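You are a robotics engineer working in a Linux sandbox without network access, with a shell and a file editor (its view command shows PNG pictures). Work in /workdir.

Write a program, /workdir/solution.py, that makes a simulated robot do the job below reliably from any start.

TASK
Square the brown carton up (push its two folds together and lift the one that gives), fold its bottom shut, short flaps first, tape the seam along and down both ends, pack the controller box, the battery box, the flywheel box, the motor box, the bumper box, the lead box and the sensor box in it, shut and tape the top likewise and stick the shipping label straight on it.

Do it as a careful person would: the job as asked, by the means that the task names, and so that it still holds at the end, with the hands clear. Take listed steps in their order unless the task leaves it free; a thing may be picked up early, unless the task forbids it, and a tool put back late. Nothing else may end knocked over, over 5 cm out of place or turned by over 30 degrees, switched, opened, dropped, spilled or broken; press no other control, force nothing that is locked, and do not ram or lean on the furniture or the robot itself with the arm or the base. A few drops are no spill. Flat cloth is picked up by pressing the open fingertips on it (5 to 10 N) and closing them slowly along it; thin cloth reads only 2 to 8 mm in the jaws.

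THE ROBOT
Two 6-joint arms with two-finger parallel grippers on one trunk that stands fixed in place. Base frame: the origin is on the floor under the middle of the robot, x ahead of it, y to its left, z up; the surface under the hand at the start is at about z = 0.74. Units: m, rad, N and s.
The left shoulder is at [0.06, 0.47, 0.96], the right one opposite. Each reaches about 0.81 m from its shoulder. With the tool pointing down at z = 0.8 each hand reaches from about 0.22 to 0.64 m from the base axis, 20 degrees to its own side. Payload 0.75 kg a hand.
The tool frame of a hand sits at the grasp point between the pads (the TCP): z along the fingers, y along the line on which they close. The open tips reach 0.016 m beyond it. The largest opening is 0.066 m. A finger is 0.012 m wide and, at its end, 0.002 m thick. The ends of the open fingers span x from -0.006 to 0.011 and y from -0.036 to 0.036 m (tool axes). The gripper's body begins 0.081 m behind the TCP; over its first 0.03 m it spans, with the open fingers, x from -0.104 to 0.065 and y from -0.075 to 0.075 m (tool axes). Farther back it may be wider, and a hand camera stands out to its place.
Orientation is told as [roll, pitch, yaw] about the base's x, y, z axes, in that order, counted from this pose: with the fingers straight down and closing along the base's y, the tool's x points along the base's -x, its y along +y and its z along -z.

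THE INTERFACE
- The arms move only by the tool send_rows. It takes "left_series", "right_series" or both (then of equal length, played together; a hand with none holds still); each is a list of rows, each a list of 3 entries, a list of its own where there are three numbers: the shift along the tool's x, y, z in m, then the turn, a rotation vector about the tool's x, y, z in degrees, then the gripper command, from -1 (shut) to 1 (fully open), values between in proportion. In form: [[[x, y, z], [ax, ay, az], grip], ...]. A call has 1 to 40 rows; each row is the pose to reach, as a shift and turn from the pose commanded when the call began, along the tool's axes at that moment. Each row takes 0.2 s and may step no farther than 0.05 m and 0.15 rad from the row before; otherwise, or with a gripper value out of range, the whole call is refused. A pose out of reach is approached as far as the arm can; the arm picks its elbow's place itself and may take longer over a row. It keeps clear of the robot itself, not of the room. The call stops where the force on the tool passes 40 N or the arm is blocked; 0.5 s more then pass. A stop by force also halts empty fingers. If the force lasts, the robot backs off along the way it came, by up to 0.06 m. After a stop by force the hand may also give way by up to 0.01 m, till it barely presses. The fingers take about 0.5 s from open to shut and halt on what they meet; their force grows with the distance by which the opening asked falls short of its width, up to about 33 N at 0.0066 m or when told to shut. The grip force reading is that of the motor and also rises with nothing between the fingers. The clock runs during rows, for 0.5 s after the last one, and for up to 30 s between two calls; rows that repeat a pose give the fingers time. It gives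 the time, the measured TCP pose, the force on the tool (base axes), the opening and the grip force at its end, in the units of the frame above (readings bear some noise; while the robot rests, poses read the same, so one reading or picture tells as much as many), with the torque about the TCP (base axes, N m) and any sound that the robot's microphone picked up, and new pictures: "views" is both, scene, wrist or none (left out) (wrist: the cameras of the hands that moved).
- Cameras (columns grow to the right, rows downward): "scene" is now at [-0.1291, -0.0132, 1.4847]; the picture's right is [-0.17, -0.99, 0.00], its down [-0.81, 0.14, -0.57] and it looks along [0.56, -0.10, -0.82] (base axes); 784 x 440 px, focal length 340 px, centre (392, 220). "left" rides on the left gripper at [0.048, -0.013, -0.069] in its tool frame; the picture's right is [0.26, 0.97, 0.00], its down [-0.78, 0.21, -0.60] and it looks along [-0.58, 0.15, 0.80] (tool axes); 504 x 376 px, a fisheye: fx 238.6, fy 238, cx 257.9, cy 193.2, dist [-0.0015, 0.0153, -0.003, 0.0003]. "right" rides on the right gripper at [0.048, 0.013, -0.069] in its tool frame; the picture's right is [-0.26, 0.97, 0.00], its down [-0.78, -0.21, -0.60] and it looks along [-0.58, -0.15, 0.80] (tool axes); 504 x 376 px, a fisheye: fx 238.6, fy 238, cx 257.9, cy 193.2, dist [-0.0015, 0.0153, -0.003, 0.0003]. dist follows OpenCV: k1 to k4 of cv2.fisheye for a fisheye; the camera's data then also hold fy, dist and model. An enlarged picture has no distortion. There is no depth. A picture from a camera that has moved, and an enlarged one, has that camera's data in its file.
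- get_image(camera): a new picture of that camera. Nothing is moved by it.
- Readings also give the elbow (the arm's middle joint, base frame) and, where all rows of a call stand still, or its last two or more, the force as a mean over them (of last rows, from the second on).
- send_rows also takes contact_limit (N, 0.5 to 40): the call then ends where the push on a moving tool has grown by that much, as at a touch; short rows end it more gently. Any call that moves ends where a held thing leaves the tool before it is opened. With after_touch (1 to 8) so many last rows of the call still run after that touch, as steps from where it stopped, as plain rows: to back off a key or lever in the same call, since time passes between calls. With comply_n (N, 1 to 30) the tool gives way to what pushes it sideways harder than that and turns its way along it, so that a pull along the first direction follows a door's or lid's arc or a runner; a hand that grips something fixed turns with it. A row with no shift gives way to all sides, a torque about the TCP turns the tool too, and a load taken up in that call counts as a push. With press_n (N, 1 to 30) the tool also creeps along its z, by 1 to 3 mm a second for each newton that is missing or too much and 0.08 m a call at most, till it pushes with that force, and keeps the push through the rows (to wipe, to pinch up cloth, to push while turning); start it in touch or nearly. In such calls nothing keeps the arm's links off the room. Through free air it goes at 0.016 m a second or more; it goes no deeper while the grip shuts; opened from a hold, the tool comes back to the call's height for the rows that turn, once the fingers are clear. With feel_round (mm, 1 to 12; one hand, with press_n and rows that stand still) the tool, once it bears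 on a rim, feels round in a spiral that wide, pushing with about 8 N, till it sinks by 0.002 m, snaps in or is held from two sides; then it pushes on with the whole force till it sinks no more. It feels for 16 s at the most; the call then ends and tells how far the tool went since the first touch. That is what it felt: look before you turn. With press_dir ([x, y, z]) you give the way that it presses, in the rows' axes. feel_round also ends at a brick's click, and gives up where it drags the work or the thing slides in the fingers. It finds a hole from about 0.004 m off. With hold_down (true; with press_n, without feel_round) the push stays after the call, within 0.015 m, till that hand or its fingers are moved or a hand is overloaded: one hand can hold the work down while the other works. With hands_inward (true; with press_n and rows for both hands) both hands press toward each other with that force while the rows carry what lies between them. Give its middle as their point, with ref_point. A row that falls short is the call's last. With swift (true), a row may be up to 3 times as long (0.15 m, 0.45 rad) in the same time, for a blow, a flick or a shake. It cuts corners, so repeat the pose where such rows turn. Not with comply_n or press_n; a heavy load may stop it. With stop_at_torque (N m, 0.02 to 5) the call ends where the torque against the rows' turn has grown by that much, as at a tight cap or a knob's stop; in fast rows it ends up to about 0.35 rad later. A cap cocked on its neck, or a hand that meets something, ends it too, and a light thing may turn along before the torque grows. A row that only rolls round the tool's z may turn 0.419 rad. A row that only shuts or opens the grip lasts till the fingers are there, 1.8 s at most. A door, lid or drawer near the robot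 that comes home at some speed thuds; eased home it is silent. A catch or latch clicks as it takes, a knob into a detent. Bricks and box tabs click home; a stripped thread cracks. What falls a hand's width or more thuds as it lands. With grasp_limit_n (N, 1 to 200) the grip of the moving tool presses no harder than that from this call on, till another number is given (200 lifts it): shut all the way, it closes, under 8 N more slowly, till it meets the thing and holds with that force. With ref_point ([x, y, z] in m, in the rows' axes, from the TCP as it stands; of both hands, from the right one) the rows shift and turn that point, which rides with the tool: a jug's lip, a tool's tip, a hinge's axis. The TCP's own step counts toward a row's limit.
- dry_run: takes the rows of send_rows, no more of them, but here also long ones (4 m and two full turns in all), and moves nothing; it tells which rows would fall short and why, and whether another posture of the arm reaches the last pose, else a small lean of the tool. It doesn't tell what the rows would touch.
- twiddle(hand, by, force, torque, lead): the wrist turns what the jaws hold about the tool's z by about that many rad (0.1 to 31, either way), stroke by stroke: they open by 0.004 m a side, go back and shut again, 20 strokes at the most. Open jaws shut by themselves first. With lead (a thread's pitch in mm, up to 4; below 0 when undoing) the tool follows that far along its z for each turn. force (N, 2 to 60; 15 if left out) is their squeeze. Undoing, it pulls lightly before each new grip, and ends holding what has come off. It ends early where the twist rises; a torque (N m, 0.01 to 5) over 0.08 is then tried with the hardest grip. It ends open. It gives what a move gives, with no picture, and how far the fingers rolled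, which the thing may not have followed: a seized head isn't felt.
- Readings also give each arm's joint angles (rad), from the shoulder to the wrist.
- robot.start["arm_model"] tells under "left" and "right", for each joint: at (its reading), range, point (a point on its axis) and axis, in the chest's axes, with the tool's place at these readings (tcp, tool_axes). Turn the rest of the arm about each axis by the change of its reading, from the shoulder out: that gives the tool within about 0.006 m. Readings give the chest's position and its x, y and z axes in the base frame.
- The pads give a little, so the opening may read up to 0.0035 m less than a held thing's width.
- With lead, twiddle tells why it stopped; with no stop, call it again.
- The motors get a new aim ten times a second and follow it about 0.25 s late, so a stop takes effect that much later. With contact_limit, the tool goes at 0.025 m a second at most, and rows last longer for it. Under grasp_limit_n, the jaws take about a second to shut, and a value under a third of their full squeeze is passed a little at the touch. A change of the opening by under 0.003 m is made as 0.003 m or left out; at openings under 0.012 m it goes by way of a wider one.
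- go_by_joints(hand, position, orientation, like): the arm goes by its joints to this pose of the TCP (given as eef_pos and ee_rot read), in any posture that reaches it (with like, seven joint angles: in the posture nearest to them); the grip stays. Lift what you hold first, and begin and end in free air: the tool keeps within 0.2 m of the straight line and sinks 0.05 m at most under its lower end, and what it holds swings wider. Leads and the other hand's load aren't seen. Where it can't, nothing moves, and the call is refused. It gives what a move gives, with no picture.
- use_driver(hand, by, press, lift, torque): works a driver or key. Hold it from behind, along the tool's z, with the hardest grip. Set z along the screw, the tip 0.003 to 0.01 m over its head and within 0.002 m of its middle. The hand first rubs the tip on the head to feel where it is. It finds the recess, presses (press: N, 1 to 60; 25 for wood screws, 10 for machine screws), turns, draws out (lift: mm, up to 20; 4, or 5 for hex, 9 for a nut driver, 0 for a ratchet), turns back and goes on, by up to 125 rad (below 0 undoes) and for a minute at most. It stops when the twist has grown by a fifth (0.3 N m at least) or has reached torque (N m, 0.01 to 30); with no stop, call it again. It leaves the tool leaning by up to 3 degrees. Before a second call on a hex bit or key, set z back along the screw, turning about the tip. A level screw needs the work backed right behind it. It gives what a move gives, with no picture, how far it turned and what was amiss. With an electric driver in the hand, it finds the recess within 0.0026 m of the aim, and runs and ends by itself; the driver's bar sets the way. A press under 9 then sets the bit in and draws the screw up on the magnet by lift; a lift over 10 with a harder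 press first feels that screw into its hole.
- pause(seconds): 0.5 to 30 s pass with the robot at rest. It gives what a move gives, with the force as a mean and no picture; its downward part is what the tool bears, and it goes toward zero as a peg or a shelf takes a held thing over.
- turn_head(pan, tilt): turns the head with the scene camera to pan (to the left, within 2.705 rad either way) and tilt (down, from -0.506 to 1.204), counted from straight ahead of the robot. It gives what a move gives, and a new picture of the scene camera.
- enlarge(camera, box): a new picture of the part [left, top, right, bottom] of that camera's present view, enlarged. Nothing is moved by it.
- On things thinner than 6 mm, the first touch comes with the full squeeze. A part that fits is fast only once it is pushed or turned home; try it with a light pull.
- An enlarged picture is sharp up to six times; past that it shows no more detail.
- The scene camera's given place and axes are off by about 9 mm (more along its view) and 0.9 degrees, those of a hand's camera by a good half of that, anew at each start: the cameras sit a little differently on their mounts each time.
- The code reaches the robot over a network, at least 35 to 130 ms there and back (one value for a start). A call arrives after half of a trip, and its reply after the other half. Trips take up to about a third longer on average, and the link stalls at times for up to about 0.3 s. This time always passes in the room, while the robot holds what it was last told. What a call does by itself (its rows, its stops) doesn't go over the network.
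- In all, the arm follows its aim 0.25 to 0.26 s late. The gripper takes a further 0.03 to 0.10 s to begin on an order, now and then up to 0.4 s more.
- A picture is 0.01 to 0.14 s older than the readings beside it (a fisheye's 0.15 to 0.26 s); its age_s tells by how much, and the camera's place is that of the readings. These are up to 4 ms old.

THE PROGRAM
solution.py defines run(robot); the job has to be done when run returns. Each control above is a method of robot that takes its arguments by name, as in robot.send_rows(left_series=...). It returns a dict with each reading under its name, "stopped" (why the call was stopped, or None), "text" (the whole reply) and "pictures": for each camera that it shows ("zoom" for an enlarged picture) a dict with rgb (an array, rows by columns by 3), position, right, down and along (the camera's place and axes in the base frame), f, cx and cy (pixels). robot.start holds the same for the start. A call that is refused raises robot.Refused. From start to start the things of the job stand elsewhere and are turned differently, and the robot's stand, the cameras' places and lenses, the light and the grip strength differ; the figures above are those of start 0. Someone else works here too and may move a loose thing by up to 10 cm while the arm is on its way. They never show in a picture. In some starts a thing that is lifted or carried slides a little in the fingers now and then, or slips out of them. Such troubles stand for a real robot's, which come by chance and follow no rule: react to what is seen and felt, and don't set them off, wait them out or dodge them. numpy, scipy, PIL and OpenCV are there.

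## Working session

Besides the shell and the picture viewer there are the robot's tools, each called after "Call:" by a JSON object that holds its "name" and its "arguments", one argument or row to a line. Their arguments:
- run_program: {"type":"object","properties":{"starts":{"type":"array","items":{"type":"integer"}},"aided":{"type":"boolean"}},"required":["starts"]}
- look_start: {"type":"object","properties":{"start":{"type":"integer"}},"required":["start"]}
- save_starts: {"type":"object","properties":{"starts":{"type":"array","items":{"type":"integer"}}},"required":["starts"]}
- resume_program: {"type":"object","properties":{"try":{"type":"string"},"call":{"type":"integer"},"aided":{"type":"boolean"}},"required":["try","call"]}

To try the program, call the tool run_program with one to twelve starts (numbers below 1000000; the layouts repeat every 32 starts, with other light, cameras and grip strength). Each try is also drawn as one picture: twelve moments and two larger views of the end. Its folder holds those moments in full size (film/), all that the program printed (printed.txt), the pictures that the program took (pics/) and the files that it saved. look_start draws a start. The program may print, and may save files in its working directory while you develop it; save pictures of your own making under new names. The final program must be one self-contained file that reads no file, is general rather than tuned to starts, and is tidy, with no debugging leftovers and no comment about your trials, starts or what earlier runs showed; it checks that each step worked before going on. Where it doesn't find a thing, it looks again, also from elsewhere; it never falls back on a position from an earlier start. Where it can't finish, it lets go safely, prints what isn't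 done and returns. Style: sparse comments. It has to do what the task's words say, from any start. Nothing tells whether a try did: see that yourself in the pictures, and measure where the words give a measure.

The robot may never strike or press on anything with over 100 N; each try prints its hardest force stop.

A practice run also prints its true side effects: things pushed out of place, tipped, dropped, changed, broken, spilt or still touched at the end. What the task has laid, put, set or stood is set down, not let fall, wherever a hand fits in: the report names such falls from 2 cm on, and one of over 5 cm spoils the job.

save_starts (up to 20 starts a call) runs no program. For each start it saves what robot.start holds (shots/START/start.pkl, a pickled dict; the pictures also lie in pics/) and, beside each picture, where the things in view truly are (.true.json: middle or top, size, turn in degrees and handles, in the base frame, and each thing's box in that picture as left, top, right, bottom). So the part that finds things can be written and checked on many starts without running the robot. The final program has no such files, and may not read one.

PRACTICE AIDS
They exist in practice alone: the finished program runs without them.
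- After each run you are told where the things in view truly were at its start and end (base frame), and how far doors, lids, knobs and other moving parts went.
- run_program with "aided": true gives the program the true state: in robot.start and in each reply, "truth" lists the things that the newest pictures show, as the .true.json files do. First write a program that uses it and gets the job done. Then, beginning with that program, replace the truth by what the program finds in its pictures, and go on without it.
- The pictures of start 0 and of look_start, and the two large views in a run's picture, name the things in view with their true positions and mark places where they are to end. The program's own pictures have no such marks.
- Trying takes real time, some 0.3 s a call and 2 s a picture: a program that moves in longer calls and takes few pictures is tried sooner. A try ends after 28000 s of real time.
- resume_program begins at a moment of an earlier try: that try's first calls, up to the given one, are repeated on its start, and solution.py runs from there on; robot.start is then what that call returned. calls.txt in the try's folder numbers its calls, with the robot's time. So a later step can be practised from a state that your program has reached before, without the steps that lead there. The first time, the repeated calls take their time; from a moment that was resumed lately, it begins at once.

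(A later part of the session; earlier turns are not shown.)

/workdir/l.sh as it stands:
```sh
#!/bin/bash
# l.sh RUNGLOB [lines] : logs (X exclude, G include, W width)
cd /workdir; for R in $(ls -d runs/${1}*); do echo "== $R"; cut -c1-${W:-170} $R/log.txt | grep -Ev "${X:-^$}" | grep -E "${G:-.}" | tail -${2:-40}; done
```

Call:
{"name": "resume_program", "arguments": {
  "try": "098_start3",
  "call": 281,
  "aided": true
}}

```text
start 3: the program ran to its end; ended at 732 s after 44 calls; force stops 0; side effects: sp carton back bottom is still touched; sp gun is still touched; picture: runs/099_start3/film.png
truly, at the start (base frame, m): brown carton middle [0.489, -0.05, 0.742], turned -92.0 degrees; controller box middle [0.505, 0.13, 0.752], turned -101.0 degrees; brown carton inside top [0.444, -0.049, 0.828], turned -92.0 degrees; battery box middle [0.381, 0.266, 0.756], turned 0.0 degrees; flywheel box middle [0.304, 0.369, 0.75], turned 136.0 degrees; motor box middle [0.312, 0.184, 0.759], turned 14.0 degrees; bumper box middle [0.422, 0.351, 0.754], turned 41.0 degrees; lead box middle [0.595, 0.228, 0.753], turned -96.0 degrees; sensor box middle [0.404, 0.164, 0.751], turned 42.0 degrees; shipping label middle [0.668, -0.286, 0.815], turned -66.0 degrees; brown carton front bottom flap middle [0.395, -0.048, 0.742], turned to 0.0 degrees (shut 90.0, open 0.0); brown carton left bottom flap middle [0.4, -0.013, 0.749], turned to 0.0 degrees (shut 90.0, open 0.0); brown carton back bottom flap middle [0.39, -0.217, 0.752], turned to 0.0 degrees (shut 90.0, open 0.0); brown carton right bottom flap middle [0.393, -0.253, 0.745], turned to -0.0 degrees (shut 90.0, open 0.0); brown carton left wall middle [0.49, -0.015, 0.749], turned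 to 2.0 degrees (shut 90.0, open 0.0); brown carton back wall middle [0.484, -0.22, 0.752], turned to 178.0 degrees (shut 90.0, open 0.0)
truly, at the end (base frame, m): brown carton middle [0.324, -0.194, 0.876], turned -46.0 degrees; controller box middle [0.529, 0.48, 0.752], turned 0.0 degrees; brown carton inside top [0.386, -0.134, 0.921], turned -46.0 degrees; battery box middle [0.381, 0.266, 0.756], turned 0.0 degrees; flywheel box middle [0.304, 0.369, 0.75], turned 136.0 degrees; motor box middle [0.318, 0.479, 0.759], turned 91.0 degrees; bumper box middle [0.422, 0.351, 0.754], turned 41.0 degrees; lead box middle [0.595, 0.228, 0.753], turned -96.0 degrees; sensor box middle [0.422, 0.477, 0.751], turned 90.0 degrees; shipping label middle [0.668, -0.286, 0.815], turned -66.0 degrees; brown carton back bottom flap middle [0.421, -0.107, 0.927], turned to 90.4 degrees (shut 90.0, open 0.0); brown carton back wall middle [0.452, -0.077, 0.876], turned to 91.6 degrees (shut 90.0, open 0.0); brown carton left bottom flap middle [0.333, -0.079, 0.92], turned to 94.1 degrees (shut 90.0, open 0.0); red tape gun middle [0.313, -0.074, 1.181], turned -55.0 degrees; brown carton front bottom flap middle [0.355, -0.164, 0.927], turned to 90.2 degrees (shut 90.0, open 0.0); brown carton left wall middle [0.304, -0.047, 0.876], turned to 88.4 degrees (shut 90.0, open 0.0)
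truly, parts that move: brown carton front bottom flap turns from 90 (shut) to 0 (open) degrees: 0 at the start, 0 to 90.5 on the way, 90.2 at the end; brown carton left bottom flap turns from 90 (shut) to 0 (open) degrees: 0 at the start, 0 to 95 on the way, 94.1 at the end; brown carton back bottom flap turns from 90 (shut) to 0 (open) degrees: 0 at the start, 0 to 90.4 on the way, 90.4 at the end; brown carton right bottom flap turns from 90 (shut) to 0 (open) degrees: -0 at the start, -0 to 93.7 on the way, 93.6 at the end; brown carton left wall turns from 90 (shut) to 0 (open) degrees: 2 at the start, 2 to 88.4 on the way, 88.4 at the end; brown carton back wall turns from 90 (shut) to 0 (open) degrees: 178 at the start, 91.6 to 178 on the way, 91.6 at the end; brown carton left top flap turns from 90 (shut) to 0 (open) degrees: 0 at the start, 0 to 0 on the way, 0 at the end
```

```bash
cd /workdir && ./l.sh 099 500 | cut -c7-100
```

```text
s/099_start3

 f0 tw0 read[108   1  13] true[97  5 16] psi70 yw-0 F[-2  2  4] w22.1 rip rip rip
 f0 tw0 read[125   0  12] true[115   5  16] psi56 yw-0 F[-3  2  2] w22.1 rip
 f2 tw0 read[130   1   9] true[120   6  16] psi39 yw-0 F[-2  2  2] w22.1
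 f3 tw0 read[137   4  -8] true[136  16  -9] psi31 yw2 F[-2  3 -4] w21.8
 f5 tw0 read[132   1 -17] true[136  18 -27] psi26 yw3 F[-0  2 -3] w22.7
 f6 tw0 read[127   4 -34] true[137  24 -51] psi30 yw5 F[ 7 -3 -4] w23.2
 f6 tw0 read[126   5 -49] true[136  24 -64] psi32 yw5 F[ 7 -3 -6] w23.2
 f6 tw0 read[125   4 -61] true[135  23 -75] psi35 yw5 F[ 6 -3 -5] w23.2

 f0 tw0 read[121   2  13] true[110   7  16] psi70 yw-0 F[-3  3  4] w22.1 rip rip rip
 f0 tw0 read[138   4  24] true[134   8  22] psi52 yw-0 F[-4  3 -6] w21.8
 f0 tw0 read[151   3   7] true[147   7   7] psi32 yw-1 F[-5  4 -5] w21.8
 f0 tw0 read[151   3 -10] true[147   6 -11] psi23 yw-1 F[-4  2 -5] w21.8
 f3 tw0 read[136   2 -21] true[135  10 -28] psi25 yw0 F[ 7 -4 -5] w22.3
 f6 tw0 read[128   5 -34] true[136  16 -54] psi30 yw2 F[ 8 -4 -3] w23.4
 f7 tw0 read[125   4 -49] true[135  16 -69] psi33 yw2 F[ 8 -4 -4] w23.6
 f7 tw0 read[124   5 -61] true[136  19 -80] psi36 yw3 F[ 8 -3 -5] w23.6

 f0 tw0 read[107   1  14] true[90  9 16] psi68 yw1 F[-3  1  3] w22.3 rip rip rip
 f0 tw0 read[125   1  11] true[108  10  17] psi54 yw1 F[-3  2  1] w22.5 rip
 f2 tw0 read[130   2   7] true[115  12  17] psi38 yw1 F[-5  2  0] w22.5
 f3 tw0 read[130   1   4] true[117  12  17] psi23 yw2 F[-4  2 -2] w22.5
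 f5 tw0 read[122   1   2] true[112  13  16] psi14 yw2 F[-4  2  1] w22.5
 f6 tw0 read[118   1 -12] true[101  15  14] psi12 yw3 F[ 4 -4  0] w23.9
 f6 tw0 read[116   1 -25] true[93 16 15] psi10 yw3 F[ 5 -4  2] w25.4
 f6 tw0 read[114   1 -37] true[85 23 15] psi9 yw5 F[ 4 -3  2] w26.6

 f0 tw0 read[119   0  14] true[90  7 17] psi64 yw-0 F[-2  1  5] w23.0 rip rip rip
 f0 tw0 read[140   3  23] true[130  11  21] psi51 yw0 F[-4  3 -5] w21.8
 f0 tw0 read[152   3   8] true[143  10   5] psi32 yw-1 F[-3  3 -4] w21.8
 f0 tw0 read[151   3 -10] true[144  10 -12] psi23 yw-1 F[-4  3 -5] w21.8
 f3 tw0 read[135   3 -21] true[136  16 -37] psi27 yw1 F[ 8 -4 -4] w22.7
 f6 tw0 read[127   4 -35] true[135  17 -63] psi32 yw2 F[ 7 -3 -5] w23.6
 f7 tw0 read[124   4 -49] true[135  18 -76] psi35 yw3 F[ 6 -4 -6] w23.6
 f7 tw0 read[122   3 -62] true[136  18 -90] psi38 yw3 F[ 7 -3 -6] w23.6 snap
 #325 t=732
```

```bash
cd /workdir && ls && wc -l src/*.py && cat ALL && cat mk.sh && cat l.sh
```

```text
ALL
exp
fake.py
l.sh
mk.sh
mont.py
off.py
old
pics
plan1.py
runs
shots
show.sh
solution.py
src
start0
t1.py
t2.py
tools.py
x1.py
   126 src/base0.py
   539 src/core.py
   125 src/dev.py
   288 src/job.py
   720 src/job2.py
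   234 src/paths.py
   422 src/see.py
  2454 total
calibrate survey clear square stand_up close_bottom tape_bottom lay_down turn_over pack close_top tape_top stick_label
#!/bin/bash
# mk.sh "step1 step2 ..." [resume.ck] [extra.py]
cd /workdir; cat src/core.py src/see.py src/paths.py src/job.py src/job2.py src/dev.py $3 > solution.py
python3 - "$1" "$2" <<'PY'
import sys,pickle,zlib
f=open('solution.py','a'); f.write('\ndef run(robot): dev_run(robot, %r)\n'%sys.argv[1].split())
if sys.argv[2]:
    b=open(sys.argv[2],'rb').read(); f.write('STATE = %r\n'%b); print('resume',sys.argv[2].split('/')[1],'at call',pickle.loads(zlib.decompress(b))[0])
PY
python3 -m pyflakes solution.py 2>/dev/null | grep -i undefined; python3 -c "compile(open('solution.py').read(),'s','exec')"
#!/bin/bash
# l.sh RUNGLOB [lines] : logs (X exclude, G include, W width)
cd /workdir; for R in $(ls -d runs/${1}*); do echo "== $R"; cut -c1-${W:-170} $R/log.txt | grep -Ev "${X:-^$}" | grep -E "${G:-.}" | tail -${2:-40}; done
```

```bash
cd /workdir && cat src/core.py
```

```text
"""Erects a flat carton, tapes its bottom, packs seven boxes in it, tapes its top and labels it."""
import functools
import itertools
import re

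import cv2
import numpy as np
from scipy.ndimage import map_coordinates
from scipy.optimize import least_squares
from scipy.spatial.transform import Rotation

HANDS = ("left", "right")
SIDE = {"left": -1.0, "right": 1.0}
OTHER = {"left": "right", "right": "left"}
TABLE = 0.74
TIP = 0.016
OPEN, SHUT = 0.066, 0.0
EX, EY, EZ = np.eye(3)
DOWN = np.diag([-1.0, 1.0, -1.0])
LIMITS = np.array([[-3.054, 3.054], [-1.815, 1.2217], [0.035, 3.106],
                   [-3.054, 3.054], [-1.832, 2.199], [-3.054, 3.054]])
COMPLIANCE = np.array([0.005, 0.0055, 0.004, 0.008, 0.005, 0.03])
REST = np.array([-0.3, -0.36, 1.9, 0.0, 1.4, 0.0])
CORNERS = np.array(list(itertools.product((-1.0, 1.0), repeat=3)))
rad = np.radians


class Failed(Exception):
    pass


# ------------------------------------------------------------------ geometry

def vec(*a):
    return np.array(a, float)


def norm(v):
    return np.linalg.norm(v, axis=-1)


def unit(v):
    return v / norm(v)[..., None]


def wrap(a, period=2 * np.pi):
    return (a + period / 2) % period - period / 2


def heading(degrees):
    return vec(np.cos(rad(degrees)), np.sin(rad(degrees)), 0)


def expm(v):
    return cv2.Rodrigues(np.array(v, float))[0]


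def logm(R):
    return Rotation.from_matrix(R).as_rotvec()


def about(axis):
    K = np.cross(np.eye(3), axis)

    def turn(a):
        a = np.asarray(a)[..., None, None]
        return np.eye(3) + np.sin(a) * K + (1 - np.cos(a)) * (K @ K)
    return turn


rot_x, rot_y, rot_z = about(EX), about(EY), about(EZ)


def frame(z, x=None, y=None):
    """Axes with the given z and, as nearly as can be, the given x or y."""
    z = unit(z)
    x = np.cross(y, z) if x is None else x
    x = unit(x - z * (x @ z))
    return np.column_stack([x, np.cross(z, x), z])


def camera_axes(picture):
    return np.column_stack([picture["right"], picture["down"], picture["along"]])


def leaning(toward, degrees):
    """Finger direction of a hand whose wrist leans from the vertical toward a level direction."""
    return -EZ * np.cos(rad(degrees)) - toward * np.sin(rad(degrees))


class Pose:
    """A pose of the TCP, with the opening asked for and the force that the hand is to exert."""

    def __init__(self, p, R, gap=None, push=(0, 0, 0)):
        self.p, self.R, self.gap, self.push = p, R, gap, np.array(push, float)

    def moved(self, shift=0.0, gap=None, push=(0, 0, 0)):
        return Pose(self.p + shift, self.R, self.gap if gap is None else gap, push)

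    @property
    def tip(self):
        return self.p + TIP * self.R[:, 2]


def tip_at(p, R, gap=None, push=(0, 0, 0)):
    return Pose(p - TIP * R[:, 2], R, gap, push)


class Block:
    """An upright cuboid; yaw is in degrees."""

    def __init__(self, centre, yaw, size):
        self.centre, self.yaw, self.size = np.array(centre, float), yaw, np.array(size, float)
        self.R = rot_z(rad(yaw))

    @property
    def top(self):
        return self.centre[2] + self.size[2] / 2

    def corners(self):
        return self.centre + (CORNERS * self.size / 2) @ self.R.T

    def gap(self, other):
        """The clear width between two footprints, along the best of their sides' directions."""
        axes = np.hstack([self.R[:, :2], other.R[:, :2]])
        spans = sum(b.size[:2] / 2 @ np.abs(b.R[:, :2].T @ axes) for b in (self, other))
        return (np.abs((self.centre - other.centre) @ axes) - spans).max()

    def distance(self, points):
        d = np.abs((points - self.centre) @ self.R) - self.size / 2
        return norm(np.maximum(d, 0)) + np.minimum(d.max(-1), 0)


# ------------------------------------------------------------------ kinematics

def shoulder(h):
    return vec(0.06, -0.47 * SIDE[h], 0.96)


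def fk(h, q):
    """TCP, tool axes, elbow and wrist centre at the joint angles q (one set or many)."""
    q, s = np.moveaxis(q, -1, 0), SIDE[h]
    A = rot_z(s * q[0])
    elbow = shoulder(h) + A @ rot_y(q[1]) @ vec(0.06, 0, 0.3)
    B = A @ rot_y(q[1] + q[2])
    wrist = elbow + 0.3 * B[..., 2]
    R = B @ rot_z(s * q[3]) @ rot_y(q[4]) @ rot_z(s * q[5])
    return wrist + 0.1997 * R[..., 2], R, elbow, wrist


def ik(h, p, R):
    """Both wrist postures for one pose or many; NaN where the arm is too short."""
    s = SIDE[h]
    d = p - 0.1997 * R[..., 2] - shoulder(h)
    upper, fore, crank = np.hypot(0.06, 0.3), 0.3, np.arctan(0.2)
    c = (norm(d) ** 2 - upper ** 2 - fore ** 2) / (2 * upper * fore)
    bend, turn = np.arccos(np.where(np.abs(c) < 1, c, np.nan)), np.arctan2(d[..., 1], d[..., 0])
    lean = (np.arctan2(norm(d[..., :2]), d[..., 2]) - crank
            - np.arctan2(fore * np.sin(bend), upper + fore * np.cos(bend)))
    M = rot_y(-lean - bend - crank) @ rot_z(-turn) @ R
    a, b = np.arctan2(M[..., 1, 2], M[..., 0, 2]), np.arccos(np.clip(M[..., 2, 2], -1, 1))
    g = np.arctan2(M[..., 2, 1], -M[..., 2, 0])
    arm = (s * turn, lean, bend + crank)
    return np.array([np.stack([*arm, s * a, b, s * g], -1),
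                     np.stack([*arm, wrap(s * a + np.pi), -b, wrap(s * g + np.pi)], -1)])


def margin(q):
    return np.nan_to_num(np.minimum(q - LIMITS[:, 0], LIMITS[:, 1] - q).min(-1), nan=-9.0)


def jacobian(h, q):
    p, R, elbow, wrist = fk(h, q)
    s = SIDE[h]
    pitch = rot_z(s * q[0]) @ EY
    fore = unit(wrist - elbow)
    axes = np.array([s * EZ, pitch, pitch, s * fore, expm(fore * s * q[3]) @ pitch, s * R[:, 2]])
    points = np.array([shoulder(h), shoulder(h), elbow, wrist, wrist, wrist])
    return np.hstack([np.cross(axes, p - points), axes]).T


def hand_balls(gap):
    """Balls (x, y, z, radius) in the tool frame that cover the hand."""
    fingers = [(0.002, s * (gap / 2 + y), z, r) for y, z, r in
               ((-0.001, 0.009, 0.007), (0.001, -0.008, 0.011), (0.003, -0.028, 0.017), (0.006, -0.052, 0.023)) for s in (-1, 1)]
    rail = [(0, y, -0.09, 0.025) for y in np.linspace(-0.056, 0.056, 5)]
    cameras = [(-0.087, 0, -0.108, 0.034), (-0.05, 0, -0.11, 0.028), (0.055, 0, -0.079, 0.013)]
    return np.array(fingers + rail + cameras + [(0, 0, z, 0.036) for z in (-0.13, -0.165, -0.2)])


def steps_between(a, b, shift, turn):
    angle = np.arccos(np.clip((np.trace(a.R.T @ b.R) - 1) / 2, -1, 1))
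    return int(max(1, np.ceil(norm(a.p - b.p) / shift), np.ceil(angle / turn)))


def between(a, b, n):
    spin = logm(a.R.T @ b.R)
    gap = a.gap if b.gap is None else b.gap
    return [Pose(a.p + (b.p - a.p) * t, a.R @ expm(spin * t), gap if a.gap is None else a.gap + (gap - a.gap) * t,
                 a.push + (b.push - a.push) * t) for t in np.arange(1, n + 1) / n]


def densify(path, shift=0.03, turn=0.15):
    out = path[:1]
    for pose in path[1:]:
        out = out + between(out[-1], pose, steps_between(out[-1], pose, shift, turn))
    return out


class Arm:
    """One arm: its calibration, what it holds, and the model of its soft joints."""

    def __init__(self, name, q, picture):
        self.name = name
        p, R = fk(name, q)[:2]
        self.eye = (picture["position"] - p) @ R, R.T @ camera_axes(picture)
        self.offset, self.base, self.mount = np.zeros(6), np.zeros(3), np.zeros(6)
        self.gap = OPEN
        self.carry()
        self.lose(q)

    def carry(self, balls=(), weight=0.0, balance=(0, 0, 0), point=(0, 0, TIP)):
        """What the hand holds, and the point that pushes, in the tool frame."""
        self.load, self.weight = np.reshape(balls, (-1, 4)), weight
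        self.balance, self.point = np.array(balance, float), np.array(point, float)

    def lose(self, q):
        self.want, self.sent, self.eased = q.copy(), q.copy(), q.copy()
        self.way, self.trim, self.push = np.zeros(6), np.zeros(6), np.zeros(3)
        self.anchored = False

    def pose(self, q):
        p, R = fk(self.name, q + self.offset)[:2]
        return Pose(p + self.base, R, self.gap, self.push)

    def postures(self, path):
        return ik(self.name, np.array([a.p for a in path]) - self.base, np.array([a.R for a in path])) - self.offset

    def track(self, path, q):
        """Joint angles along the poses, going on from q."""
        out = []
        for pair in self.postures(path).swapaxes(0, 1):
            change = wrap(pair - q)
            q = q + change[np.argmin(np.abs(change).sum(1))]
            out.append(q)
        return np.array(out)

    def balls(self, Q, gap=None):
        p, R, elbow, wrist = fk(self.name, Q + self.offset)
        hand = np.vstack([hand_balls(self.gap if gap is None else gap), self.load])
        links = [elbow + (wrist - elbow) * t for t in (0.85, 0.65, 0.45, 0.25, 0.0)]
        centres = np.concatenate([p[:, None] + hand[:, :3] @ R.swapaxes(1, 2), np.stack(links, 1)], 1)
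        return centres + self.base, np.r_[hand[:, 3], [0.04] * 5]

    def command(self, q, push):
        self.want, self.push = q.copy(), push
        p, R, elbow, wrist = fk(self.name, q)
        lift = self.weight * EZ
        wrench = np.r_[push + lift, np.cross(R @ self.point, push) + np.cross(R @ self.balance, lift)]
        if wrench.any():
            q = q + COMPLIANCE * (wrench @ jacobian(self.name, q))
        self.way = np.clip(self.way + (q - self.eased) / 0.004, -1, 1)
        self.eased = q
        reach = (np.array([elbow, wrist, wrist + 0.08 * R[:, 2]]) - shoulder(self.name)) @ rot_z(SIDE[self.name] * q[0])[:, 0]
        torque = 9.81 * reach @ vec(0.93, 0.45, 0.8)
        friction = vec(0.0035, 0.004 + 0.002 * abs(torque), 0.009, 0.007, 0.0045, 0.005)
        sag = vec(0, 0.0033 * torque, 0.004, 0, 0.001, 0)
        return np.clip(q + friction * self.way - sag + self.trim, LIMITS[:, 0] + 0.004, LIMITS[:, 1] - 0.004)


# ------------------------------------------------------------------ motion

class Rig:
    """Moves the arms in calibrated coordinates, round the things that it knows of."""

    def __init__(self, robot):
        self.robot = robot
        self.last = robot.start
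        self.arm = {h: Arm(h, self.joints(h), robot.start["pictures"][h]) for h in HANDS}
        self.things = {"deck": Block((-0.31, 0, 0.42), 0, (1, 1.6, 0.835)), "mast": Block((-0.17, 0, 1.2), 0, (0.16, 0.2, 0.8))}
        self.heard = []
        self.random = np.random.default_rng(0)

    def joints(self, h):
        return np.array(self.last[h + "_joint angles"], float)[[0, 1, 3, 4, 5, 6]]

    def pose(self, h):
        return self.arm[h].pose(self.joints(h))

    def aim(self, h):
        return self.arm[h].pose(self.arm[h].want)

    def lag(self, h):
        return self.aim(h).tip - self.pose(h).tip

    def width(self, h):
        return self.last[h + "_grip_width"]

    def force(self, h):
        return np.array(self.last[h + "_force"], float)

    def pause(self, seconds):
        self.last = self.robot.pause(seconds=seconds)

    def play(self, tracks, **options):
        """Sends each hand's list of (joint angles, opening, push) as rows; False if the robot stopped short."""
        rows, self.heard = {h: [] for h in tracks}, []
        before = {h: self.arm[h].sent for h in tracks}
        for step in zip(*tracks.values()):
            after = {h: self.arm[h].command(q, push) for h, (q, _, push) in zip(tracks, step)}
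            n = max(self.rows_needed(h, before[h], after[h], 0.045, 0.135, 1) for h in tracks)
            for h, (_, gap, _) in zip(tracks, step):
                rows[h] += [(q, gap) for q in np.linspace(before[h], after[h], n + 1)[1:]]
            before = after
        for i in range(0, len(rows[next(iter(rows))]), 40):
            series = {}
            for h in tracks:
                arm, part = self.arm[h], rows[h][i:i + 40]
                p0, R0 = fk(h, arm.sent)[:2]
                p, R = fk(h, np.array([q for q, _ in part]))[:2]
                series[h + "_series"] = [[a.tolist(), b.tolist(), float(np.clip(2 * gap / OPEN - 1, -1, 1))] for a, b, (_, gap)
                                         in zip((p - p0) @ R0, np.degrees(logm(R0.T @ R)), part)]
                arm.sent, arm.gap = part[-1]
            self.last = self.robot.send_rows(**series, **options)
            self.heard += re.findall(r"\w+", self.last["text"])
            astray = any(np.abs(self.joints(h) - self.arm[h].sent).max() > 0.7 for h in tracks)
            if self.last["stopped"] or astray or "out of reach" in self.last["text"]:
                for h in HANDS if self.last["stopped"] else tracks:
                    self.arm[h].lose(self.joints(h))
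                return False
        return True

    @staticmethod
    def rows_needed(h, qa, qb, shift, turn, samples=12):
        p, R = fk(h, np.linspace(qa, qb, samples + 1))[:2]
        angles = np.arccos(np.clip((np.einsum("nij,nij->n", R[1:], R[:-1]) - 1) / 2, -1, 1))
        return max(1, int(np.ceil(samples * max(norm(np.diff(p, axis=0)).max() / shift, angles.max() / turn))))

    def move(self, left=None, right=None, shift=0.02, turn=0.08, **options):
        """Straight lines through poses; lists for both hands are of equal length and run together."""
        paths = {h: w if isinstance(w, list) else [w] for h, w in zip(HANDS, (left, right)) if w is not None}
        dense = {h: [self.aim(h)] for h in paths}
        for leg in zip(*paths.values()):
            n = max(steps_between(dense[h][-1], to, shift, turn) for h, to in zip(paths, leg))
            for h, to in zip(paths, leg):
                dense[h] += between(dense[h][-1], to, n)
        tracks = {}
        for h, path in dense.items():
            Q = self.arm[h].track(path[1:], self.arm[h].want)
            if margin(Q).min() < -0.02:
                raise Failed(f"the {h} hand cannot reach {np.round(path[-1].p, 3)}")
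            tracks[h] = [(q, a.gap, a.push) for q, a in zip(Q, path[1:])]
        return self.play(tracks, **options)

    def grip(self, rows=1, **gaps):
        return self.play({h: [(self.arm[h].want, gap, self.arm[h].push)] * rows for h, gap in gaps.items()})

    def settle(self, *hands, within=0.0015, tries=3):
        """In free air: trims the commands until the readings are where they should be."""
        for _ in range(tries):
            off = [h for h in hands if norm(self.lag(h)) > within or norm(logm(self.pose(h).R.T @ self.aim(h).R)) > 0.015]
            if not off:
                return
            for h in off:
                arm = self.arm[h]
                error = arm.want - self.joints(h)
                back = (error * arm.way < 0) & (np.abs(error) > 0.002)
                arm.trim = np.clip(arm.trim + np.where(back, 0.0, error), -0.05, 0.05)
                arm.way = np.where(back, arm.way + np.sign(error) * 1.2, arm.way)
            self.grip(**{h: self.arm[h].gap for h in off})

    def bear(self, h, pose, reading):
        """Presses down at a pose, harder and harder, till the force reads that much."""
        for push in np.arange(4, reading + 1, 2.5):
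            if not self.move(**{h: pose.moved(push=-push * EZ)}, shift=0.004):
                return False
            if norm(self.force(h)) > reading:
                break
        return True

    def clearance(self, h, Q, ignore=(), gap=None):
        """Least distance of the arm and its load from the table, the things and the other arm, for each posture."""
        centres, radii = self.arm[h].balls(Q, gap)
        height = centres[..., 2] - TABLE + 0.015 * (np.arange(len(radii)) < 4)
        gaps = [height + ("table" in ignore)] + [b.distance(centres) for name, b in self.things.items() if name not in ignore]
        if OTHER[h] not in ignore:
            theirs, sizes = self.arm[OTHER[h]].balls(self.joints(OTHER[h])[None])
            gaps.append((norm(centres[:, :, None] - theirs[0]) - sizes).min(-1))
        column = shoulder(h) + (centres[:, -1] - shoulder(h)) * vec(-0.2, 0, 0.2, 0.4, 0.6)[:, None, None]
        own = (norm(centres[:, :-5] - column[:, :, None]) - radii[:-5]).min((0, 2)) - 0.07
        return np.minimum((np.min(gaps, 0) - radii).min(-1), own)

    def route(self, h, goal):
        start = self.arm[h].want
        ends = self.clearance(h, np.array([start, goal])) - 0.003

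        def free(a, b):
            Q = np.linspace(a, b, int(np.abs((b - a) * vec(25, 25, 20, 8, 10, 6)).max()) + 3)
            need = np.minimum(ends[0] + 0.02 * norm(Q - start), ends[1] + 0.02 * norm(Q - goal))
            return (self.clearance(h, Q) > np.minimum(need, 0.02)).all()

        if free(start, goal):
            return [goal]
        out, back = [], []
        for spread in (0.15, 0.3, 0.5, 0.8):
            mix = np.clip(self.random.uniform(-0.3, 1.3, (80, 1)), 0, 1)
            vias = start + (goal - start) * mix + self.random.normal(0, spread, (80, 6)) - spread * np.eye(6)[1]
            vias = vias[(margin(vias) > 0.1) & (self.clearance(h, vias) > 0.03)]
            for via in sorted(vias, key=lambda q: norm(q - start) + norm(q - goal))[:30]:
                reached, leads = free(start, via), free(via, goal)
                if reached and leads:
                    return [via, goal]
                out, back = out + [via] * int(reached), back + [via] * int(leads)
            for a, b in sorted(itertools.product(out, back), key=lambda ab: norm(ab[0] - ab[1]))[:20]:
                if free(a, b):
                    return [a, b, goal]
        raise Failed(f"no free way for the {h} arm")

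    def jump(self, h, q):
        """The robot's own joint move: it passes the straight wrist, and leaves the command exactly known."""
        arm = self.arm[h]
        sent = arm.command(q, np.zeros(3))
        p, R = fk(h, sent)[:2]
        try:
            self.last = self.robot.go_by_joints(hand=h, position=p.tolist(), like=np.insert(sent, 2, 0).tolist(),
                                                orientation=Rotation.from_matrix(R @ DOWN).as_euler("xyz").tolist())
        except self.robot.Refused:
            log("   jump", np.degrees(self.joints(h)).round(), np.degrees(q).round())  #D
            arm.lose(self.joints(h))
            return False
        if self.last["stopped"] or np.abs(self.joints(h) - sent).max() > 0.3:
            arm.lose(self.joints(h))
            return False
        arm.sent, arm.anchored = sent, True
        return True

    def swing(self, h, goal, pace):
        arm = self.arm[h]
        start = arm.want
        if start[4] * goal[4] < 0 or min(abs(start[4]), abs(goal[4])) < 0.2:
            n = self.rows_needed(h, start, goal, 0.25, 1.5)
            if all(self.jump(h, q) for q in np.linspace(start, goal, n + 1)[1:]):
                return True
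            if self.last["stopped"]:
                return False
            start, pace = arm.want, 0.5
        n = self.rows_needed(h, start, goal, 0.034 * pace, 0.1 * pace) + 2
        ease = [t - np.sin(2 * np.pi * t) / (4 * np.pi) for t in np.arange(1, n + 1) / n]
        return self.play({h: [(start + (goal - start) * t, arm.gap, np.zeros(3)) for t in ease]})

    def swivel(self, h, goal):
        """Turns the wrist over to other joint angles, while the arm keeps the pushing point on a straight line."""
        arm = self.arm[h]

        def point(q):
            p, R = fk(h, q + arm.offset)[:2]
            return p + R @ arm.point

        Q = np.linspace(arm.want, goal, 25)[1:]
        for q, target in zip(Q, np.linspace(point(arm.want), point(goal), 25)[1:]):
            q[:3] = least_squares(lambda x: point(np.r_[x, q[3:]]) - target, q[:3]).x
        log("swivel", (self.clearance(h, Q) * 1000).round()[::3])  #D
        return self.play({h: [(q, arm.gap, np.zeros(3)) for q in Q]})

    def travel(self, h, goal, pace=1.0):
        """Through free air to these joint angles."""
        arm = self.arm[h]
        for _ in range(4):
            arm.trim = np.zeros(6)
            if np.abs(goal - arm.want).max() < 1e-3 or all(self.swing(h, q, pace) for q in self.route(h, goal)):
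                if not arm.anchored:
                    self.jump(h, goal)
                return
        raise Failed(f"the {h} arm is held up on its way")

    def rate(self, h, path, ignore=(), wrists=(0, 1)):
        """How well the arm can follow a path (0: not at all), and the joint angles to begin it with."""
        arm, best = self.arm[h], (0.0, None)
        if not margin(arm.postures(path)).max(0).min() > 0.03:
            return best
        path = densify(path)
        gap = max(arm.gap if a.gap is None else a.gap for a in path)
        for q in arm.postures(path[:1])[wrists, 0]:
            Q = arm.track(path, q)
            joints = min(margin(Q).min() - 0.03, Q[:, 2].min() - 0.4, 0.3)
            wrist = min(np.abs(Q[:, 4]).min() - 0.1, 0.9 - np.abs(np.diff(Q, axis=0)).max(initial=0), 0.3)
            room = min(20 * self.clearance(h, Q, ignore, gap).min(), 0.3) if joints > 0 and wrist > 0 else 0
            if room > 0:
                score = 1 + np.sqrt(0.3 * vec(joints, wrist, room)).sum() - 0.005 * np.abs(q - arm.want).sum()
                best = max(best, (score, q), key=lambda b: b[0])
        return best

    def ranked(self, h, build, options, cost=None, ignore=()):
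        """(option, first joint angles) for the options whose paths the arm can follow, the best first."""
        rated = [(*self.rate(h, build(*option), ignore), option) for option in options]
        rated = [(score - (cost(*option) if cost else 0), option, q) for score, q, option in rated if score]
        return [(option, q) for _, option, q in sorted(rated, key=lambda r: -r[0])]

    def choose(self, h, build, options, cost=None, ignore=()):
        found = self.ranked(h, build, options, cost, ignore)
        if not found:
            raise Failed(f"the {h} hand finds no posture for its work")
        return found[0]

    def agree(self, build, shared, own=((),), cost=None, ignore=()):
        """For each hand, the arguments of its path and its first joint angles: one shared option, and one of its own."""
        best, plans = 0.0, None
        for common in shared:
            rated = {}
            for h in HANDS:
                tried = [(*self.rate(h, build(h, *common, *option), (*ignore, OTHER[h])), (*common, *option)) for option in own]
                tried = [(score - (cost(*option) if cost else 0), option, q) for score, q, option in tried if score]
                if not tried:
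                    break
                rated[h] = max(tried, key=lambda t: t[0])
            scores = [r[0] for r in rated.values()]
            if len(rated) == 2 and sum(scores) + min(scores) > best:
                best, plans = sum(scores) + min(scores), {h: r[1:] for h, r in rated.items()}
        if plans is None:
            raise Failed("the two hands find no posture for their work")
        log("agree", round(best / 3, 2), {h: p[0] for h, p in plans.items()})  #D
        return {h: p[0] for h, p in plans.items()}, {h: p[1] for h, p in plans.items()}

    def both(self, build, **options):
        return self.move(build("left"), build("right"), **options)

    def enter(self, goals, gap):
        self.grip(**{h: gap for h in goals})
        for h in sorted(goals, key=lambda h: -self.clearance(h, goals[h][None])[0]):
            self.travel(h, goals[h])

    def withdraw(self, *hands, by=0.06):
        """Lets go of any push, and draws the hands back along their fingers and a little up."""
        paths = {h: [self.aim(h).moved(k * (0.3 * EZ - self.aim(h).R[:, 2])) for k in (0.0, by)] for h in hands}
        self.move(**paths, shift=0.012)

    def rest(self, *hands):
        for h in hands:
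            self.travel(h, REST)
```

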